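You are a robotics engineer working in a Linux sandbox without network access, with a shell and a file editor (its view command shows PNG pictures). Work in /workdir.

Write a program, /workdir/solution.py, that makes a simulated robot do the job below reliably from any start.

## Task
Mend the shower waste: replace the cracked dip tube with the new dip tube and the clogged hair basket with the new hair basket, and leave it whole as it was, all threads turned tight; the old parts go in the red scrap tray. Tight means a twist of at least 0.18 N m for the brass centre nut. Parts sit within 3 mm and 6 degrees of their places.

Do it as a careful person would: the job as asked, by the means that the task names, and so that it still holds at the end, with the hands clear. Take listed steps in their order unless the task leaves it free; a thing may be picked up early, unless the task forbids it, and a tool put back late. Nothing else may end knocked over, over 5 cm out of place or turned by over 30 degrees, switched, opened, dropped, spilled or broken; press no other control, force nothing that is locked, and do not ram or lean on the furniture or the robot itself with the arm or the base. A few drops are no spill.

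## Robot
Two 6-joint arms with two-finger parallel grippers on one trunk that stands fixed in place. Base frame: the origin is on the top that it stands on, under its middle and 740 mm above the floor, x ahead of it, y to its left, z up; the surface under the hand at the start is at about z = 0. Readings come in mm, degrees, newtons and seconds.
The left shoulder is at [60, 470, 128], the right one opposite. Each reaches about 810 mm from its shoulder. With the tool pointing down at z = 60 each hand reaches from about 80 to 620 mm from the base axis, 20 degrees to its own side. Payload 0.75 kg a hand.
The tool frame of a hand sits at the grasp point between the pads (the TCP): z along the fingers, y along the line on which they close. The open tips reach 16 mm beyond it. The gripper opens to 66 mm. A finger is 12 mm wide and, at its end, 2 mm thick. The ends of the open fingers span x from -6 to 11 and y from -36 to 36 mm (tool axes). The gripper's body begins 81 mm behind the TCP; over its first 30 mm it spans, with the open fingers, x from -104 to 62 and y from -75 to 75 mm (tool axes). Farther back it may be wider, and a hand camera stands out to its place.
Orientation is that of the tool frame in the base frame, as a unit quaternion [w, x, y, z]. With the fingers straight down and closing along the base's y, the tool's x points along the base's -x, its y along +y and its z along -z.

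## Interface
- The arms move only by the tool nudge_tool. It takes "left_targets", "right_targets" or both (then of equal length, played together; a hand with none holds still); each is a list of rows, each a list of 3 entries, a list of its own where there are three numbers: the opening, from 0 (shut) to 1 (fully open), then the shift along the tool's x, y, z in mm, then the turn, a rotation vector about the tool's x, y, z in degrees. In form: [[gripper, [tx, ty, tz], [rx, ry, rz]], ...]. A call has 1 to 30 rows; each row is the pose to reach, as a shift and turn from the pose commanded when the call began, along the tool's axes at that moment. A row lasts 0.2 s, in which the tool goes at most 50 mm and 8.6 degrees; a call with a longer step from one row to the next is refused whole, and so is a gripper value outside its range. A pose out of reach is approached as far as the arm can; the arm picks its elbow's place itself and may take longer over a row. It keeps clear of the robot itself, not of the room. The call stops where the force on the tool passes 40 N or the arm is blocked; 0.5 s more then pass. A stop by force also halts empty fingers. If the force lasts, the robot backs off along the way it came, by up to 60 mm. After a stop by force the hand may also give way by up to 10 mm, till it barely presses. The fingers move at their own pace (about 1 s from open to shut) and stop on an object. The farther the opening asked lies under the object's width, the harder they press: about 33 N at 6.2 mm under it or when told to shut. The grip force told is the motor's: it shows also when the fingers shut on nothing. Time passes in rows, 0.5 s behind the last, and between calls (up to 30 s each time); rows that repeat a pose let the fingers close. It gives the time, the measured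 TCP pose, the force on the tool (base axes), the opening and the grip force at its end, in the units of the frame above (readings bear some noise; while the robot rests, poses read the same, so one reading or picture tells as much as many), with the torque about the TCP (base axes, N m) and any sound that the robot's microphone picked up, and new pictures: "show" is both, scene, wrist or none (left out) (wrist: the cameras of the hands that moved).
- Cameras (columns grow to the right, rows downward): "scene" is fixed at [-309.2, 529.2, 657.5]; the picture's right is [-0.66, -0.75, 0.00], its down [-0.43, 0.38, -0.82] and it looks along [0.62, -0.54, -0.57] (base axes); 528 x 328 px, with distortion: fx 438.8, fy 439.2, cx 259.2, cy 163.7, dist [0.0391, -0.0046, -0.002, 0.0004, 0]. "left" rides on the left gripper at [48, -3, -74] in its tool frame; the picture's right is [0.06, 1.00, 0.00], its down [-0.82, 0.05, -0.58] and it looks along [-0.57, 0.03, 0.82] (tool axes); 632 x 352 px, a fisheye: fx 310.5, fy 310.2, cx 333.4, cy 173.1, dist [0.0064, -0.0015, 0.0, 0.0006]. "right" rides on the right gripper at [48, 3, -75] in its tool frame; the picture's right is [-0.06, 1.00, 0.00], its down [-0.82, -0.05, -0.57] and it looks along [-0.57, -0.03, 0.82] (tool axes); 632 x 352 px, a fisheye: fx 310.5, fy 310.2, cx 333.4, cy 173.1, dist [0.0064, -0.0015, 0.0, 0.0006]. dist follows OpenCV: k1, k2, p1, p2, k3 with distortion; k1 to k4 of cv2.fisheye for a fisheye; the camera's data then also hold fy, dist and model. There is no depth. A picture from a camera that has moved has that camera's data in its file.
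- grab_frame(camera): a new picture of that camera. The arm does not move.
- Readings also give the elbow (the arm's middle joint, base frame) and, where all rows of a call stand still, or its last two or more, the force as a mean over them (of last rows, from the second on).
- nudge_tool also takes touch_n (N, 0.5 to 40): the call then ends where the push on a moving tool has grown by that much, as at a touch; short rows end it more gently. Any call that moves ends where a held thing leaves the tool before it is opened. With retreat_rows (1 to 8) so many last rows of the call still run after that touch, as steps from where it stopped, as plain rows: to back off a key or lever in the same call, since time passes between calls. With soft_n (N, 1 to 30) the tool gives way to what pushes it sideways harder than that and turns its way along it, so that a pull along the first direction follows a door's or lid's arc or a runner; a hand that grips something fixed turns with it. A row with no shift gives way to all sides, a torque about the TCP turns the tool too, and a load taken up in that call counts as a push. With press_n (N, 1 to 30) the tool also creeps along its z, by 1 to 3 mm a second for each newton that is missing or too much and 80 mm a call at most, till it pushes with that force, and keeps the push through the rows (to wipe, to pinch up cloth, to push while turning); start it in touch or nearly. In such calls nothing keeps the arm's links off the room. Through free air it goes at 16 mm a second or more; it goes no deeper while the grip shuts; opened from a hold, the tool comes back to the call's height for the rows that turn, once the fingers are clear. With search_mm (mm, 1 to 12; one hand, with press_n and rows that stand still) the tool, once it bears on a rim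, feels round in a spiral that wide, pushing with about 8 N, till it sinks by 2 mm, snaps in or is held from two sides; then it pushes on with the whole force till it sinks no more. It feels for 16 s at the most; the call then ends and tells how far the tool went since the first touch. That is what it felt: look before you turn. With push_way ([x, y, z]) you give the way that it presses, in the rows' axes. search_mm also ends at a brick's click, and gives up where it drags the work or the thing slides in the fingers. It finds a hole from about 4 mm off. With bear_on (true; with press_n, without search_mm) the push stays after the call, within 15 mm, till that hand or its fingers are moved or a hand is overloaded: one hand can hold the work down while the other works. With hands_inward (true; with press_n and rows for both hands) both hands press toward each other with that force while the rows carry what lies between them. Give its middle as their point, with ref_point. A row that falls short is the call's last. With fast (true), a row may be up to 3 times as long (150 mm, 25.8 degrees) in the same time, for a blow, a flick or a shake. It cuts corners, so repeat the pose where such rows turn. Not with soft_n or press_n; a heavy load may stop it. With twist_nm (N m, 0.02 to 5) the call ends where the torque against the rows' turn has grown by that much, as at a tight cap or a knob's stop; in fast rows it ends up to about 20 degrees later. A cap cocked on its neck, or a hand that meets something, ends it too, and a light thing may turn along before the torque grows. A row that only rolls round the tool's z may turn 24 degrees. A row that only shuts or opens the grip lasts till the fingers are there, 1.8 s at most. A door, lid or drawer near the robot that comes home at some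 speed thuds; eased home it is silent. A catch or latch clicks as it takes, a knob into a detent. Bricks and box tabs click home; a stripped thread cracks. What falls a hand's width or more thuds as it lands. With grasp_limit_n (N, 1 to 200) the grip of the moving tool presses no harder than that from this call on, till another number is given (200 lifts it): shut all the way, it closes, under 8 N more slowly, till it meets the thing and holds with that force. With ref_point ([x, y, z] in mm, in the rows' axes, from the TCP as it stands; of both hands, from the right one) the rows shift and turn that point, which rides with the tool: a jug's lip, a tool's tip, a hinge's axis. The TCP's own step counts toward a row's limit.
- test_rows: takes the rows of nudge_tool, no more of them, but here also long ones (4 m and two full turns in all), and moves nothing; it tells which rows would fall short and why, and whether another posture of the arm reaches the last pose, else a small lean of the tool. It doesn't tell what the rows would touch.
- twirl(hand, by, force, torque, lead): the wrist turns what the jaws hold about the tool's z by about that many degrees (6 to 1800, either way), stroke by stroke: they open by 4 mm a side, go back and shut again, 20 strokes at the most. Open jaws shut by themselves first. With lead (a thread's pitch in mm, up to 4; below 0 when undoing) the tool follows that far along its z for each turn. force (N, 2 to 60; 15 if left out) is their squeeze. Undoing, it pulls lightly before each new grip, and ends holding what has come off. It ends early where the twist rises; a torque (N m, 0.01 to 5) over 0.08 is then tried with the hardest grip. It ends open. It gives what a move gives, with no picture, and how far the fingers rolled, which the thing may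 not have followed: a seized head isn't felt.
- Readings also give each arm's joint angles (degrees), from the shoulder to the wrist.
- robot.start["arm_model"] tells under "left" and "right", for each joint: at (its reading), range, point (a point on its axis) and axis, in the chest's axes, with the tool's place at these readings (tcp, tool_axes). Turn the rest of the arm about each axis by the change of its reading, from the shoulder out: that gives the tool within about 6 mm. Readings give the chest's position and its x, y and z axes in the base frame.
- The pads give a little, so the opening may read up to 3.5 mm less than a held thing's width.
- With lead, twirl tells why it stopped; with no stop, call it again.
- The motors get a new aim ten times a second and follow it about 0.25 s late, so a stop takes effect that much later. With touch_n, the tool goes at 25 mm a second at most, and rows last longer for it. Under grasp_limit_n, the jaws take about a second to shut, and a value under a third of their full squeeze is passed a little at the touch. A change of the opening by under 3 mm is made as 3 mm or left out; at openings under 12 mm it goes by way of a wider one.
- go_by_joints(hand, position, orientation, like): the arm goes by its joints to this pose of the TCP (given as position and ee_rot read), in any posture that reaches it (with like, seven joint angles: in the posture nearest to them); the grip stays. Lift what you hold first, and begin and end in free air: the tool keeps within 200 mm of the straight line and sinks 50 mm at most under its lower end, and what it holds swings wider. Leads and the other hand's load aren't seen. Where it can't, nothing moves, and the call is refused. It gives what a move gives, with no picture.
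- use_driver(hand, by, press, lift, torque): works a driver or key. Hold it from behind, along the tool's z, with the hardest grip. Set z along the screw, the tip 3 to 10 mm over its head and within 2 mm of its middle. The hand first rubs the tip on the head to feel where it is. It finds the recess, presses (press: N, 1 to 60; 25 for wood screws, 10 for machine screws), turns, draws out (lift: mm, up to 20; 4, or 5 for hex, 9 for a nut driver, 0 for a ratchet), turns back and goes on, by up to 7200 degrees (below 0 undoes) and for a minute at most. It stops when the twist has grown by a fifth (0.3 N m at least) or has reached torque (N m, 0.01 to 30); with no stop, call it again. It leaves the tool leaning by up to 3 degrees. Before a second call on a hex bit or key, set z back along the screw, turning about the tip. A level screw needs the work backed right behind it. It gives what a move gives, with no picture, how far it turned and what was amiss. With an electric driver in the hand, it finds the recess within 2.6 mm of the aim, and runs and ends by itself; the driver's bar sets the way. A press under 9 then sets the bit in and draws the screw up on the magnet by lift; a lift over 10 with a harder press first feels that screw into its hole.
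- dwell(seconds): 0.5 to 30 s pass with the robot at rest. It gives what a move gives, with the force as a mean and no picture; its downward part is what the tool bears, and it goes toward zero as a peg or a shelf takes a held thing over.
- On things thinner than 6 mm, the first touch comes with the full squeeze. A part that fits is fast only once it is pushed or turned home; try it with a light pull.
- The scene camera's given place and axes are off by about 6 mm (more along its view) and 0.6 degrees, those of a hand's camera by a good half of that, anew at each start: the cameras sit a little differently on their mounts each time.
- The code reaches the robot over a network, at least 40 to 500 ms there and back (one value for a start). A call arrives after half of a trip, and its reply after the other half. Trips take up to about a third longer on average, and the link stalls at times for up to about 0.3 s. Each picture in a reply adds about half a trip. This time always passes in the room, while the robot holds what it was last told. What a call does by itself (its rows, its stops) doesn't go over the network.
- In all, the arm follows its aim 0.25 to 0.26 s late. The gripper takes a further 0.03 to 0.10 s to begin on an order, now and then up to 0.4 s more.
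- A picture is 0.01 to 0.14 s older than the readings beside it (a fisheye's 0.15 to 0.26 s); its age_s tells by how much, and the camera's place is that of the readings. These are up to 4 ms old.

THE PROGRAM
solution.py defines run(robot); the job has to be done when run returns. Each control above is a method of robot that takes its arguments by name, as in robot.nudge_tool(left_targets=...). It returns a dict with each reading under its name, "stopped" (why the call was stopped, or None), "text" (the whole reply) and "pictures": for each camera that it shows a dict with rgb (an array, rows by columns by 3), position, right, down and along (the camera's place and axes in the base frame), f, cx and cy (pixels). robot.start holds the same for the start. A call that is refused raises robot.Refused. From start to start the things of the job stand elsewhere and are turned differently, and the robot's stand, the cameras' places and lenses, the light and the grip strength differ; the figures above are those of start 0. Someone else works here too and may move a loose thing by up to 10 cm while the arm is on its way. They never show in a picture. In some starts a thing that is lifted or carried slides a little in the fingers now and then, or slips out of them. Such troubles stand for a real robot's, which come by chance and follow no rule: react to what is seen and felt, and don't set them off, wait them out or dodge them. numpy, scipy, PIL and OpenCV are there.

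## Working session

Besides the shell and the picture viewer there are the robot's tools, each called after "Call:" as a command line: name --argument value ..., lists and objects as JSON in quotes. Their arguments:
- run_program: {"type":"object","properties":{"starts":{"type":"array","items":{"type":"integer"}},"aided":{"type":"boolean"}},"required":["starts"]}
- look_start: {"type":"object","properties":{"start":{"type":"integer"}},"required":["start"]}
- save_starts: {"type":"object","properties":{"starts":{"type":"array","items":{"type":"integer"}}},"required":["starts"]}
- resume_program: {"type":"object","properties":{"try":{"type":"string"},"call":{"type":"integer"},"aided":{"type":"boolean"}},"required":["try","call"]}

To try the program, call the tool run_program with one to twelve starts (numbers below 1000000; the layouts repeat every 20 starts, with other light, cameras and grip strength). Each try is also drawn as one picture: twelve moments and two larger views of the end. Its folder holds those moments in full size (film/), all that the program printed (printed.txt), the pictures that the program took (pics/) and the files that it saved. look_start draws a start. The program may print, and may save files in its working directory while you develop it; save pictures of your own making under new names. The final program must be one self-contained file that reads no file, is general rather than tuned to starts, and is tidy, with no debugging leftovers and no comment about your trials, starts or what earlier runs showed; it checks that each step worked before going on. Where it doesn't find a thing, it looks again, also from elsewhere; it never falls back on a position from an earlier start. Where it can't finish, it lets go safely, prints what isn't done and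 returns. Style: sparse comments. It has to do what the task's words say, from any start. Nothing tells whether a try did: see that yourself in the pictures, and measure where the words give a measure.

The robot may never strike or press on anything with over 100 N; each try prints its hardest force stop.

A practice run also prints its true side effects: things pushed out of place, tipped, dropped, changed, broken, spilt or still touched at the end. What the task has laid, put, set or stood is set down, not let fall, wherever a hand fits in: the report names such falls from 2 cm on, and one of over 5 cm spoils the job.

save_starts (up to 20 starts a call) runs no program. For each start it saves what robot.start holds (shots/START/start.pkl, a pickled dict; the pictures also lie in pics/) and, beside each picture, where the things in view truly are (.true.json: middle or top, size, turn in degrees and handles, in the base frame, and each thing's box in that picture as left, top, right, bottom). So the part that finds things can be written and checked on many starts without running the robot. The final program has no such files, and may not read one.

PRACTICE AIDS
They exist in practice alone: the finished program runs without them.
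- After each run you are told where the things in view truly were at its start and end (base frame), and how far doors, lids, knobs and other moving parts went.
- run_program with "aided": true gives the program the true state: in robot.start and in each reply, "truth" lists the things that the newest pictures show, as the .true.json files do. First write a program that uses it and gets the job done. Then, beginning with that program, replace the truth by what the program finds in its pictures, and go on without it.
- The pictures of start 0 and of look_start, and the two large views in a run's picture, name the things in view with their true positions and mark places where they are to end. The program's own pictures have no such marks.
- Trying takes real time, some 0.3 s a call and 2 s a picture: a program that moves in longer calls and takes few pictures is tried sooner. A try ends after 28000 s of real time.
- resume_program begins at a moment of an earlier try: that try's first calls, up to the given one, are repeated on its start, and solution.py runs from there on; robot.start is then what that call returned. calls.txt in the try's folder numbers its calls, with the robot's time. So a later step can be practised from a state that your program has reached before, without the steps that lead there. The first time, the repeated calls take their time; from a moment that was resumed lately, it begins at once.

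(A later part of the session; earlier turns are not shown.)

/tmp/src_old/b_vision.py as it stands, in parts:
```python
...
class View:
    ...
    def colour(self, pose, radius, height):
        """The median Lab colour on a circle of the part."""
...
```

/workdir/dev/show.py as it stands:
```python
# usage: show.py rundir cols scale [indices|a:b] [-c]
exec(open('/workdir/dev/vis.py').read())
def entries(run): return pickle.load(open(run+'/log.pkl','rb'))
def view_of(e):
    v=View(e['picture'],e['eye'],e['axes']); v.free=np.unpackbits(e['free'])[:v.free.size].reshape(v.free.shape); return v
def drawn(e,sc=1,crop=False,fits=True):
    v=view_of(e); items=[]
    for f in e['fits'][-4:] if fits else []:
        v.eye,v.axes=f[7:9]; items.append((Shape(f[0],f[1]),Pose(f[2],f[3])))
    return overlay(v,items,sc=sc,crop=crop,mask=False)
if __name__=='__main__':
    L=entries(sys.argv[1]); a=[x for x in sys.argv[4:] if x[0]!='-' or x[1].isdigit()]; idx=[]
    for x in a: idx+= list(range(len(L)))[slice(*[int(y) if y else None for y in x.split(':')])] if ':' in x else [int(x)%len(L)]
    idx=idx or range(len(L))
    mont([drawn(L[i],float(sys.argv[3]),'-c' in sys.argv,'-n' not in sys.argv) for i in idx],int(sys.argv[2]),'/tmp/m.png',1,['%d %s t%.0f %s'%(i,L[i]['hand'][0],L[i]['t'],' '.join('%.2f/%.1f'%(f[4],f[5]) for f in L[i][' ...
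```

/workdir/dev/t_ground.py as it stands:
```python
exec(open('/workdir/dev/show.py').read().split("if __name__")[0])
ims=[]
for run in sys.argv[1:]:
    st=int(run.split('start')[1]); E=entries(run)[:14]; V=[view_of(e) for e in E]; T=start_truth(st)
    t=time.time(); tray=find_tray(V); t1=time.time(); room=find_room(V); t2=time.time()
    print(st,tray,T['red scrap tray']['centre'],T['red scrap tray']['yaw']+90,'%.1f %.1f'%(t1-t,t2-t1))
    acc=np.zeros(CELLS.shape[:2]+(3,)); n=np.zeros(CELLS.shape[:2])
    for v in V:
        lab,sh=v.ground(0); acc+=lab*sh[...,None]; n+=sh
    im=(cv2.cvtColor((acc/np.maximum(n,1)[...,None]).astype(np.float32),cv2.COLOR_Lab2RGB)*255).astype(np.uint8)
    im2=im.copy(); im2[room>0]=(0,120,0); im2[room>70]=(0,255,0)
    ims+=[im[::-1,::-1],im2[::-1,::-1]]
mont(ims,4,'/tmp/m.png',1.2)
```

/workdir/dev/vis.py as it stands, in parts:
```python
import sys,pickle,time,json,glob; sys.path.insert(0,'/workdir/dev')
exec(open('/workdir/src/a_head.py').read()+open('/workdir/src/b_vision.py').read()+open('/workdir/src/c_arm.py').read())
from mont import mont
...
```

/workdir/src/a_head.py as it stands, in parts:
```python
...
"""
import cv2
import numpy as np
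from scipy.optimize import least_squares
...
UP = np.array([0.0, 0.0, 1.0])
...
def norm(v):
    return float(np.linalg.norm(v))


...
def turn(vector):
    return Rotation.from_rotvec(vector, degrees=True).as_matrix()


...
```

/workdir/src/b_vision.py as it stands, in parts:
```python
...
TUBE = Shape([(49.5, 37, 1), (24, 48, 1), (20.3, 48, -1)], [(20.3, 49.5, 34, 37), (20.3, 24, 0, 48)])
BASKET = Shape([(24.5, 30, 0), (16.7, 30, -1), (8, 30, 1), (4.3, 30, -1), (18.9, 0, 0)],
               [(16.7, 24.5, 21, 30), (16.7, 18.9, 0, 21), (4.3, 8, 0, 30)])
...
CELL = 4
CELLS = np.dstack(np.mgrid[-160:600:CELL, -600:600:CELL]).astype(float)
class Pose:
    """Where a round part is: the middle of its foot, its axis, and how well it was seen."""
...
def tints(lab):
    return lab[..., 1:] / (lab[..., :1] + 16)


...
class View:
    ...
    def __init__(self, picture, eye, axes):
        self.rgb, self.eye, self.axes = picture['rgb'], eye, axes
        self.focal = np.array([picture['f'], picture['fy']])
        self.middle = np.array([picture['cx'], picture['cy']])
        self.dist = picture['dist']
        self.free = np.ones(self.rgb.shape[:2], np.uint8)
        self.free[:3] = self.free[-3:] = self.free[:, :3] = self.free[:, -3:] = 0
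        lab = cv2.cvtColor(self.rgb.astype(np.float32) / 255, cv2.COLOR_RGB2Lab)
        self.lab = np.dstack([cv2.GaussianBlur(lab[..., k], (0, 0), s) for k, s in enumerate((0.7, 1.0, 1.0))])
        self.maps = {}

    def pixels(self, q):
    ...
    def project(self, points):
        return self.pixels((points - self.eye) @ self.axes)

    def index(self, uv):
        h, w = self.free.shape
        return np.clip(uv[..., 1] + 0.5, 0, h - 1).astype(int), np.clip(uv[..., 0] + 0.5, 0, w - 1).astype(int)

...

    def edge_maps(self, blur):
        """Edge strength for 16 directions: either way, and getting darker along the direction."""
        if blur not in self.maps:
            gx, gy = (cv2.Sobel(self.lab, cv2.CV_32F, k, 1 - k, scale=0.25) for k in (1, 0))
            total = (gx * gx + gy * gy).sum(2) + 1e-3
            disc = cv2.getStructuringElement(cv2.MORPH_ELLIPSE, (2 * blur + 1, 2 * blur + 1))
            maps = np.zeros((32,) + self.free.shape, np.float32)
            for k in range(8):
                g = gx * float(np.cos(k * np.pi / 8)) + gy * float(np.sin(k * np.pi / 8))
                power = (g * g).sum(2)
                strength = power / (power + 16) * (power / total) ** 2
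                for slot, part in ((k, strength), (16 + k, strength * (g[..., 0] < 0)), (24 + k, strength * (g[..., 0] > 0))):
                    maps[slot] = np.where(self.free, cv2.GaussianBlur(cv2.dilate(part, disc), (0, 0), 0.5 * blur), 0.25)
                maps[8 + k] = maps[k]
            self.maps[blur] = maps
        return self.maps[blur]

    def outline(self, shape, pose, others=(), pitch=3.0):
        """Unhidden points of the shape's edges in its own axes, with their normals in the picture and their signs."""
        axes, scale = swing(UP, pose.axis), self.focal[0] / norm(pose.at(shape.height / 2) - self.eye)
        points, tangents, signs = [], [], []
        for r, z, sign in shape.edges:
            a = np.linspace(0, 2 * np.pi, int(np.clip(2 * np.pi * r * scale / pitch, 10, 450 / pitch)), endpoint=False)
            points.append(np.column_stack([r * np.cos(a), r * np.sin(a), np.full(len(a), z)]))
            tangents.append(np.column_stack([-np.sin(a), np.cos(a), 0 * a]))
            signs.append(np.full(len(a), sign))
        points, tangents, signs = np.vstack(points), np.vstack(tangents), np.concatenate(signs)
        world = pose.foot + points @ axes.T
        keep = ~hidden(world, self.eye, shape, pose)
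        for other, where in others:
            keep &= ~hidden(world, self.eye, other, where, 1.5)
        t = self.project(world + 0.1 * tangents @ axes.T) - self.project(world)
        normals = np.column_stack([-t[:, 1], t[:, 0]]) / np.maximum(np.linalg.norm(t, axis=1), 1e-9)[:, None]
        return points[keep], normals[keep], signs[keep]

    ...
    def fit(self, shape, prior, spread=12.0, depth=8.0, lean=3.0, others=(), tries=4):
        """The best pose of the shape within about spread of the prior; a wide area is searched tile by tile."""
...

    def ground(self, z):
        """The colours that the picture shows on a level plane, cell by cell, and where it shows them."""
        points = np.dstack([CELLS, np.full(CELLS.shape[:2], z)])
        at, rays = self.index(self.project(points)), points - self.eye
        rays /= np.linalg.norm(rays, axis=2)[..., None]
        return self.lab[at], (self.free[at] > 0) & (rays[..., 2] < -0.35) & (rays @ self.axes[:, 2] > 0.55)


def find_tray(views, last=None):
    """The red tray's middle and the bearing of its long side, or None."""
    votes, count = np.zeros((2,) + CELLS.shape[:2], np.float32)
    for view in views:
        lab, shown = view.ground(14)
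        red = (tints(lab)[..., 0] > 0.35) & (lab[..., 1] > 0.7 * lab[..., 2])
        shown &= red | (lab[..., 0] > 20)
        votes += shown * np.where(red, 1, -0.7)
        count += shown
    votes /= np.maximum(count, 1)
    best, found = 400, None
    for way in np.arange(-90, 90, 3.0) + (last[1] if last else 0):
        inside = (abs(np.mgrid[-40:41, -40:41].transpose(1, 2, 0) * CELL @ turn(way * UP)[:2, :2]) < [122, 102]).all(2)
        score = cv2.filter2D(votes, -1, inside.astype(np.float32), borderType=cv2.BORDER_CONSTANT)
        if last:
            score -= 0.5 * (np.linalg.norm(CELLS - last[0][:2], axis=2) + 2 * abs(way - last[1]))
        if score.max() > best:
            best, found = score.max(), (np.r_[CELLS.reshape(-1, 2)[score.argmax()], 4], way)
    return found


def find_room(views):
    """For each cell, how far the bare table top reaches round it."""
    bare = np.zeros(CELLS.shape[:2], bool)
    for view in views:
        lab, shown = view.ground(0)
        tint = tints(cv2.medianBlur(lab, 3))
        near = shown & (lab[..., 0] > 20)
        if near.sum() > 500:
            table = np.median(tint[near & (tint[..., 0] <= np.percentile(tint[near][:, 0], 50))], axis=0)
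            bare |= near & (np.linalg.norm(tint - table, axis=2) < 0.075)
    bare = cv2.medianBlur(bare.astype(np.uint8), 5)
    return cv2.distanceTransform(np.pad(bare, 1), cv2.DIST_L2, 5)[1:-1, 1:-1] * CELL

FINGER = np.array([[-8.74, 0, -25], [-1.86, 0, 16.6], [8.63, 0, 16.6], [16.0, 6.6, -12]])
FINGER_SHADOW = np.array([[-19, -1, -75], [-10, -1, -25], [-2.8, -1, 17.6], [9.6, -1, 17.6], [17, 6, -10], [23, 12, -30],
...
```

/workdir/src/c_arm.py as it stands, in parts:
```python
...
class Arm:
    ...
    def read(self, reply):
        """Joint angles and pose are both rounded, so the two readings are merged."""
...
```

View /tmp/m.png

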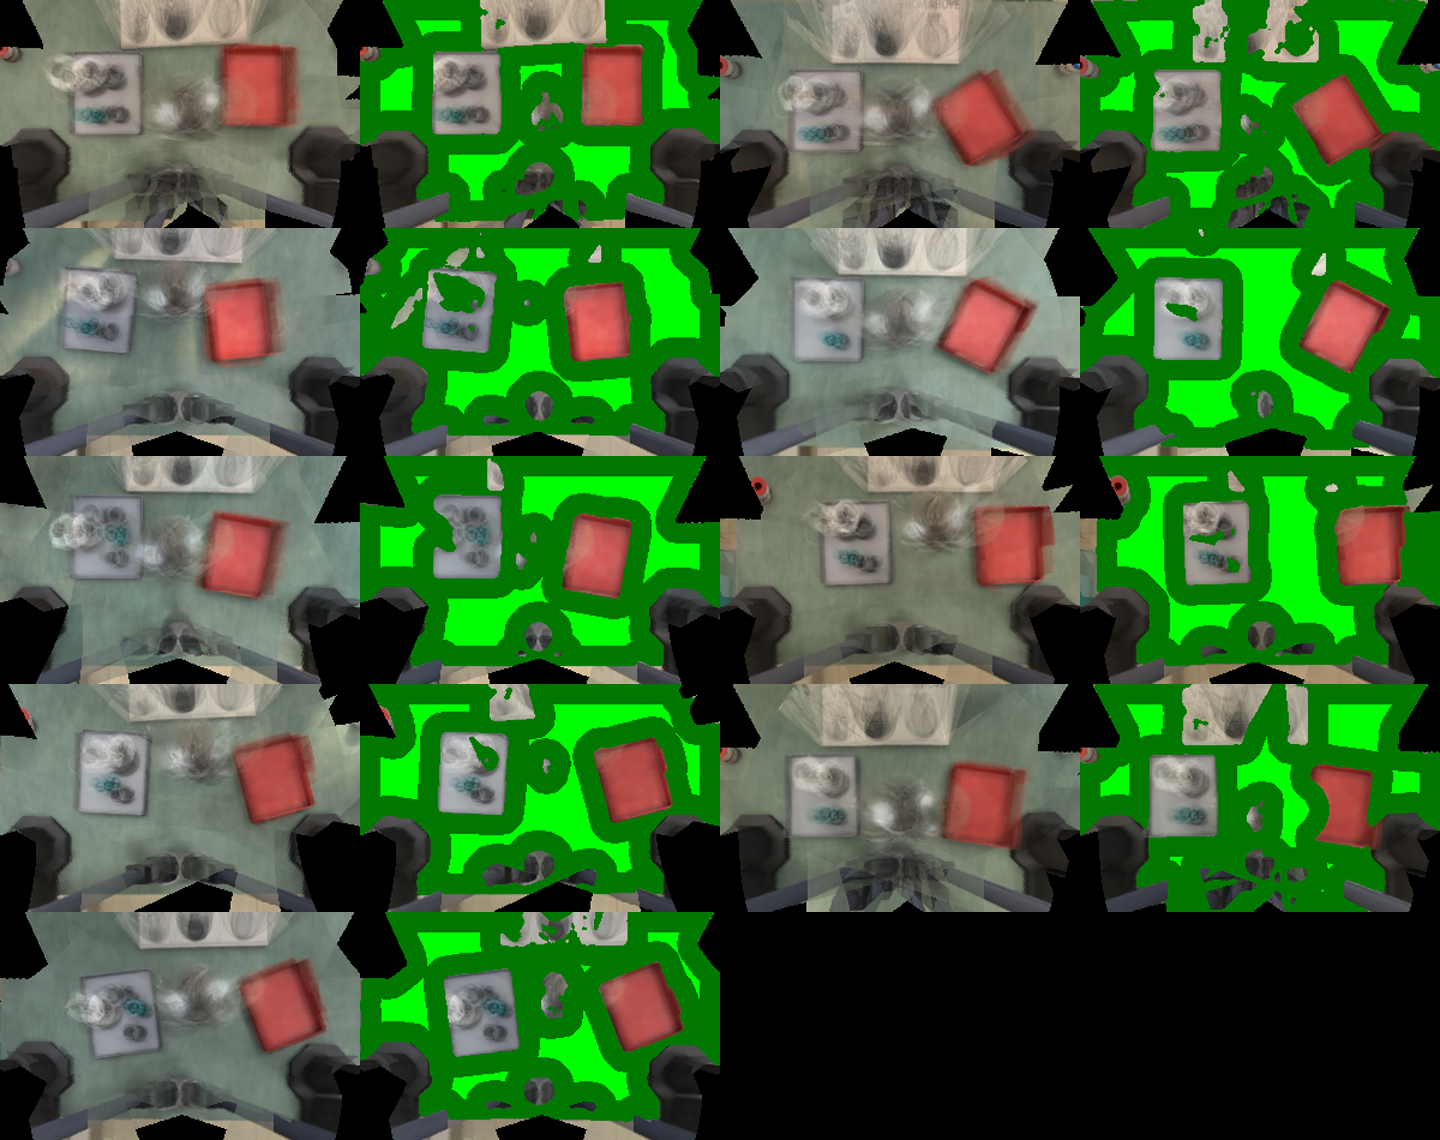

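```bash
cd /workdir && python3 - <<'EOF'
s=open('src/b_vision.py').read()
old=s[s.index("    def edge_maps"):s.index("    def outline(")]
new='''    @lru_cache(maxsize=2)
    def edge_maps(self, blur):
        """Edge strength for 16 directions: either way, and getting darker along the direction."""
        gx, gy = (cv2.Sobel(self.lab, cv2.CV_32F, k, 1 - k, scale=0.25) for k in (1, 0))
        total = (gx * gx + gy * gy).sum(2) + 1e-3
        disc = cv2.getStructuringElement(cv2.MORPH_ELLIPSE, (2 * blur + 1, 2 * blur + 1))
        maps = np.zeros((32,) + self.free.shape, np.uint8)
        for k in range(8):
            g = gx * float(np.cos(k * np.pi / 8)) + gy * float(np.sin(k * np.pi / 8))
            power = (g * g).sum(2)
            strength = (255 * power / (power + 16) * (power / total) ** 2).astype(np.uint8)
            for slot, part in ((k, strength), (16 + k, strength * (g[..., 0] < 0)), (24 + k, strength * (g[..., 0] > 0))):
                maps[slot] = np.where(self.free, cv2.GaussianBlur(cv2.dilate(part, disc), (0, 0), 0.5 * blur), 64)
            maps[8 + k] = maps[k]
        return maps

'''
s=s.replace(old,new).replace("        self.maps = {}\n","")
old=s[s.index("    def ground(self"):s.index("FINGER = ")]
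new='''    def ground(self, z):
        """The colours that the picture shows on a level plane, cell by cell, with weights that favour a steep view."""
        points = np.dstack([CELLS, np.full(CELLS.shape[:2], z)])
        at, rays = self.index(self.project(points)), points - self.eye
        rays /= np.linalg.norm(rays, axis=2)[..., None]
        return self.lab[at], self.free[at] * (rays[..., 2] < -0.4) * (rays @ self.axes[:, 2] > 0.55) * rays[..., 2] ** 6


def find_tray(views, last=None):
    """The red tray's middle and the bearing of its long side, or None."""
    votes, weights = np.zeros((2,) + CELLS.shape[:2], np.float32)
    for view in views:
        lab, weight = view.ground(14)
        red = (tints(lab)[..., 0] > 0.35) & (lab[..., 1] > 0.7 * lab[..., 2])
        weight *= red | (lab[..., 0] > 20)
        votes += weight * np.where(red, 1, -0.7)
        weights += weight
    votes /= np.maximum(weights, 1e-6)
    best, found = 300, None
    for way in np.arange(-90, 90, 3.0) + (last[1] if last else 0):
        inside = (abs(np.mgrid[-40:41, -40:41].transpose(1, 2, 0) * CELL @ turn(way * UP)[:2, :2]) < [122, 102]).all(2)
        score = cv2.filter2D(votes, -1, inside.astype(np.float32), borderType=cv2.BORDER_CONSTANT)
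        if last:
            score -= 0.5 * (np.linalg.norm(CELLS - last[0][:2], axis=2) + 2 * abs(way - last[1]))
        if score.max() > best:
            best, found = score.max(), (np.r_[CELLS.reshape(-1, 2)[score.argmax()], 4], way)
    return found


def find_room(views):
    """For each cell, how far the bare table top reaches round it; the top has the commonest colour."""
    labs, weights = (np.array(a) for a in zip(*(view.ground(0) for view in views)))
    weights *= labs[..., 0] > 18
    tint = tints(labs)
    top = np.median(tint[(weights > 0) & (CELLS[..., 0] < 150)], axis=0)
    bare = (weights * np.where(np.linalg.norm(tint - top, axis=3) < 0.08, 1, -1)).sum(0) > 0
    bare = cv2.medianBlur(bare.astype(np.uint8), 5)
    return cv2.distanceTransform(np.pad(bare, 1), cv2.DIST_L2, 5)[1:-1, 1:-1] * CELL


'''
s=s.replace(old,new)
open('src/b_vision.py','w').write(s)
s=open('src/a_head.py').read()
s=s.replace('import cv2\n','from functools import lru_cache\n\nimport cv2\n')
open('src/a_head.py','w').write(s)
s=open('dev/t_ground.py').read()
s=s.replace("room=find_room(V)","room=find_room(V[4:8] if T['chrome waste cover']['centre'][1]<0 else V[:4])").replace("acc+=lab*sh[...,None]; n+=sh","acc+=lab*sh[...,None]*1e3; n+=sh*1e3").replace("find_tray(V)","find_tray(V[4:8])")
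s=s.replace("    ims+=","""    for nm,sh,c in (('new dip tube',TUBE,(37,37)),('new hair basket',BASKET,(20.5,30))):
        t=time.time(); F=[v.fit(sh,Pose([280,230,5]),170,5,3) for v in V[:3]]
        print('    ',nm,['%.0f %.2f/%.1f'%(norm((p.at(sh.height/2)-T[nm]['centre'])),p.score,p.seen) for p in F],[v.tint(p,*c) for v,p in zip(V,F)],'%.1f'%(time.time()-t))
    ims+=""")
open('dev/t_ground.py','w').write(s)
EOF
python3 dev/t_ground.py $(ls -d runs/027* | grep -v start10) | sed 's/array//g'
```

```text
1 (([ 304., -244.,    4.]), np.float64(0.0)) [285.0, -242.0, 14.0] -1.0 0.2 0.1
     new dip tube ['8 0.78/1.0', '154 0.29/1.0', '8 0.80/1.0'] [([0.01, 0.05], dtype=float32), ([0.02, 0.04], dtype=float32), ([0.01, 0.06], dtype=float32)] 1.1
     new hair basket ['138 0.31/1.0', '8 0.88/1.0', '9 0.89/1.0'] [([0.02, 0.11], dtype=float32), ([-0.22, -0.03], dtype=float32), ([-0.34, -0.07], dtype=float32)] 0.9
12 (([ 196., -252.,    4.]), np.float64(30.0)) [197.0, -252.0, 14.0] 31.0 0.2 0.1
     new dip tube ['2 0.76/1.0', '2 0.85/0.4', '1 0.81/1.0'] [([-0.01,  0.  ], dtype=float32), ([-0.01,  0.01], dtype=float32), ([-0.01,  0.02], dtype=float32)] 1.0
     new hair basket ['275 0.28/1.0', '1 0.86/1.0', '293 0.36/1.0'] [([-0.01,  0.07], dtype=float32), ([-0.18, -0.08], dtype=float32), ([-0.01,  0.07], dtype=float32)] 0.9
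14 (([ 284., -188.,    4.]), np.float64(6.0)) [275.0, -191.0, 14.0] 6.0 0.2 0.1
     new dip tube ['4 0.84/0.4', '4 0.69/0.9', '4 0.77/1.0'] [([0.01, 0.01], dtype=float32), ([0.01, 0.01], dtype=float32), ([0.01, 0.01], dtype=float32)] 0.9
     new hair basket ['4 0.87/1.0', '67 0.32/0.6', '4 0.86/1.0'] [([-0.22, -0.13], dtype=float32), ([ 0.01, -0.04], dtype=float32), ([-0.31, -0.15], dtype=float32)] 0.9
17 (([ 264., -272.,    4.]), np.float64(-27.0)) [254.0, -267.0, 14.0] -26.0 0.2 0.1
     new dip tube ['10 0.81/0.5', '10 0.72/1.0', '10 0.74/1.0'] [([-0., -0.], dtype=float32), ([-0.,  0.], dtype=float32), ([-0.,  0.], dtype=float32)] 0.9
     new hair basket ['10 0.86/1.0', '12 0.76/1.0', '11 0.80/1.0'] [([-0.25, -0.12], dtype=float32), ([-0.31, -0.13], dtype=float32), ([-0.34, -0.13], dtype=float32)] 0.8
19 (([ 260., -188.,    4.]), np.float64(-9.0)) [260.0, -191.0, 14.0] -10.0 0.2 0.1
     new dip tube ['4 0.71/0.9', '142 0.34/1.0', '4 0.80/1.0'] [([-0., -0.], dtype=float32), ([ 0.01, -0.02], dtype=float32), ([0.01, 0.03], dtype=float32)] 0.9
     new hair basket ['4 0.88/1.0', '4 0.85/1.0', '4 0.84/0.8'] [([-0.31, -0.12], dtype=float32), ([-0.33, -0.12], dtype=float32), ([-0.34, -0.12], dtype=float32)] 0.8
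2 (([ 296., -352.,    4.]), np.float64(3.0)) [288.0, -349.0, 14.0] 3.0 0.2 0.1
     new dip tube ['4 0.76/0.9', '6 0.75/1.0', '5 0.72/0.9'] [([0.01, 0.08], dtype=float32), ([0.01, 0.08], dtype=float32), ([0.01, 0.08], dtype=float32)] 0.9
     new hair basket ['5 0.86/1.0', '6 0.84/1.0', '5 0.75/0.4'] [([-0.28, -0.05], dtype=float32), ([-0.34, -0.07], dtype=float32), ([-0.31, -0.05], dtype=float32)] 0.9
4 (([ 280., -304.,    4.]), np.float64(15.0)) [275.0, -305.0, 14.0] 14.0 0.2 0.1
     new dip tube ['6 0.78/0.9', '6 0.75/1.0', '6 0.73/0.6'] [([-0.  ,  0.01], dtype=float32), ([-0.  ,  0.02], dtype=float32), ([-0.  ,  0.01], dtype=float32)] 1.0
     new hair basket ['5 0.82/1.0', '5 0.83/1.0', '5 0.82/1.0'] [([-0.17, -0.09], dtype=float32), ([-0.3 , -0.13], dtype=float32), ([-0.33, -0.13], dtype=float32)] 0.8
5 (([ 192., -256.,    4.]), np.float64(-9.0)) [183.0, -254.0, 14.0] -9.0 0.2 0.1
     new dip tube ['2 0.79/1.0', '2 0.76/0.7', '2 0.81/0.9'] [([-0.01,  0.06], dtype=float32), ([0.  , 0.09], dtype=float32), ([0.  , 0.09], dtype=float32)] 1.0
     new hair basket ['265 0.31/1.0', '3 0.88/1.0', '3 0.81/0.5'] [([-0.  ,  0.15], dtype=float32), ([-0.23, -0.01], dtype=float32), ([-0.38, -0.05], dtype=float32)] 0.9
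8 (([ 276., -332.,    4.]), np.float64(21.0)) [278.0, -327.0, 14.0] 22.0 0.2 0.1
     new dip tube ['4 0.78/1.0', '4 0.83/0.3', '3 0.78/1.0'] [([-0.01, -0.01], dtype=float32), ([-0.01,  0.01], dtype=float32), ([-0.01,  0.01], dtype=float32)] 0.9
     new hair basket ['3 0.81/1.0', '3 0.77/1.0', '124 0.28/1.0'] [([-0.3 , -0.14], dtype=float32), ([-0.32, -0.15], dtype=float32), ([-0.01,  0.02], dtype=float32)] 0.8
```

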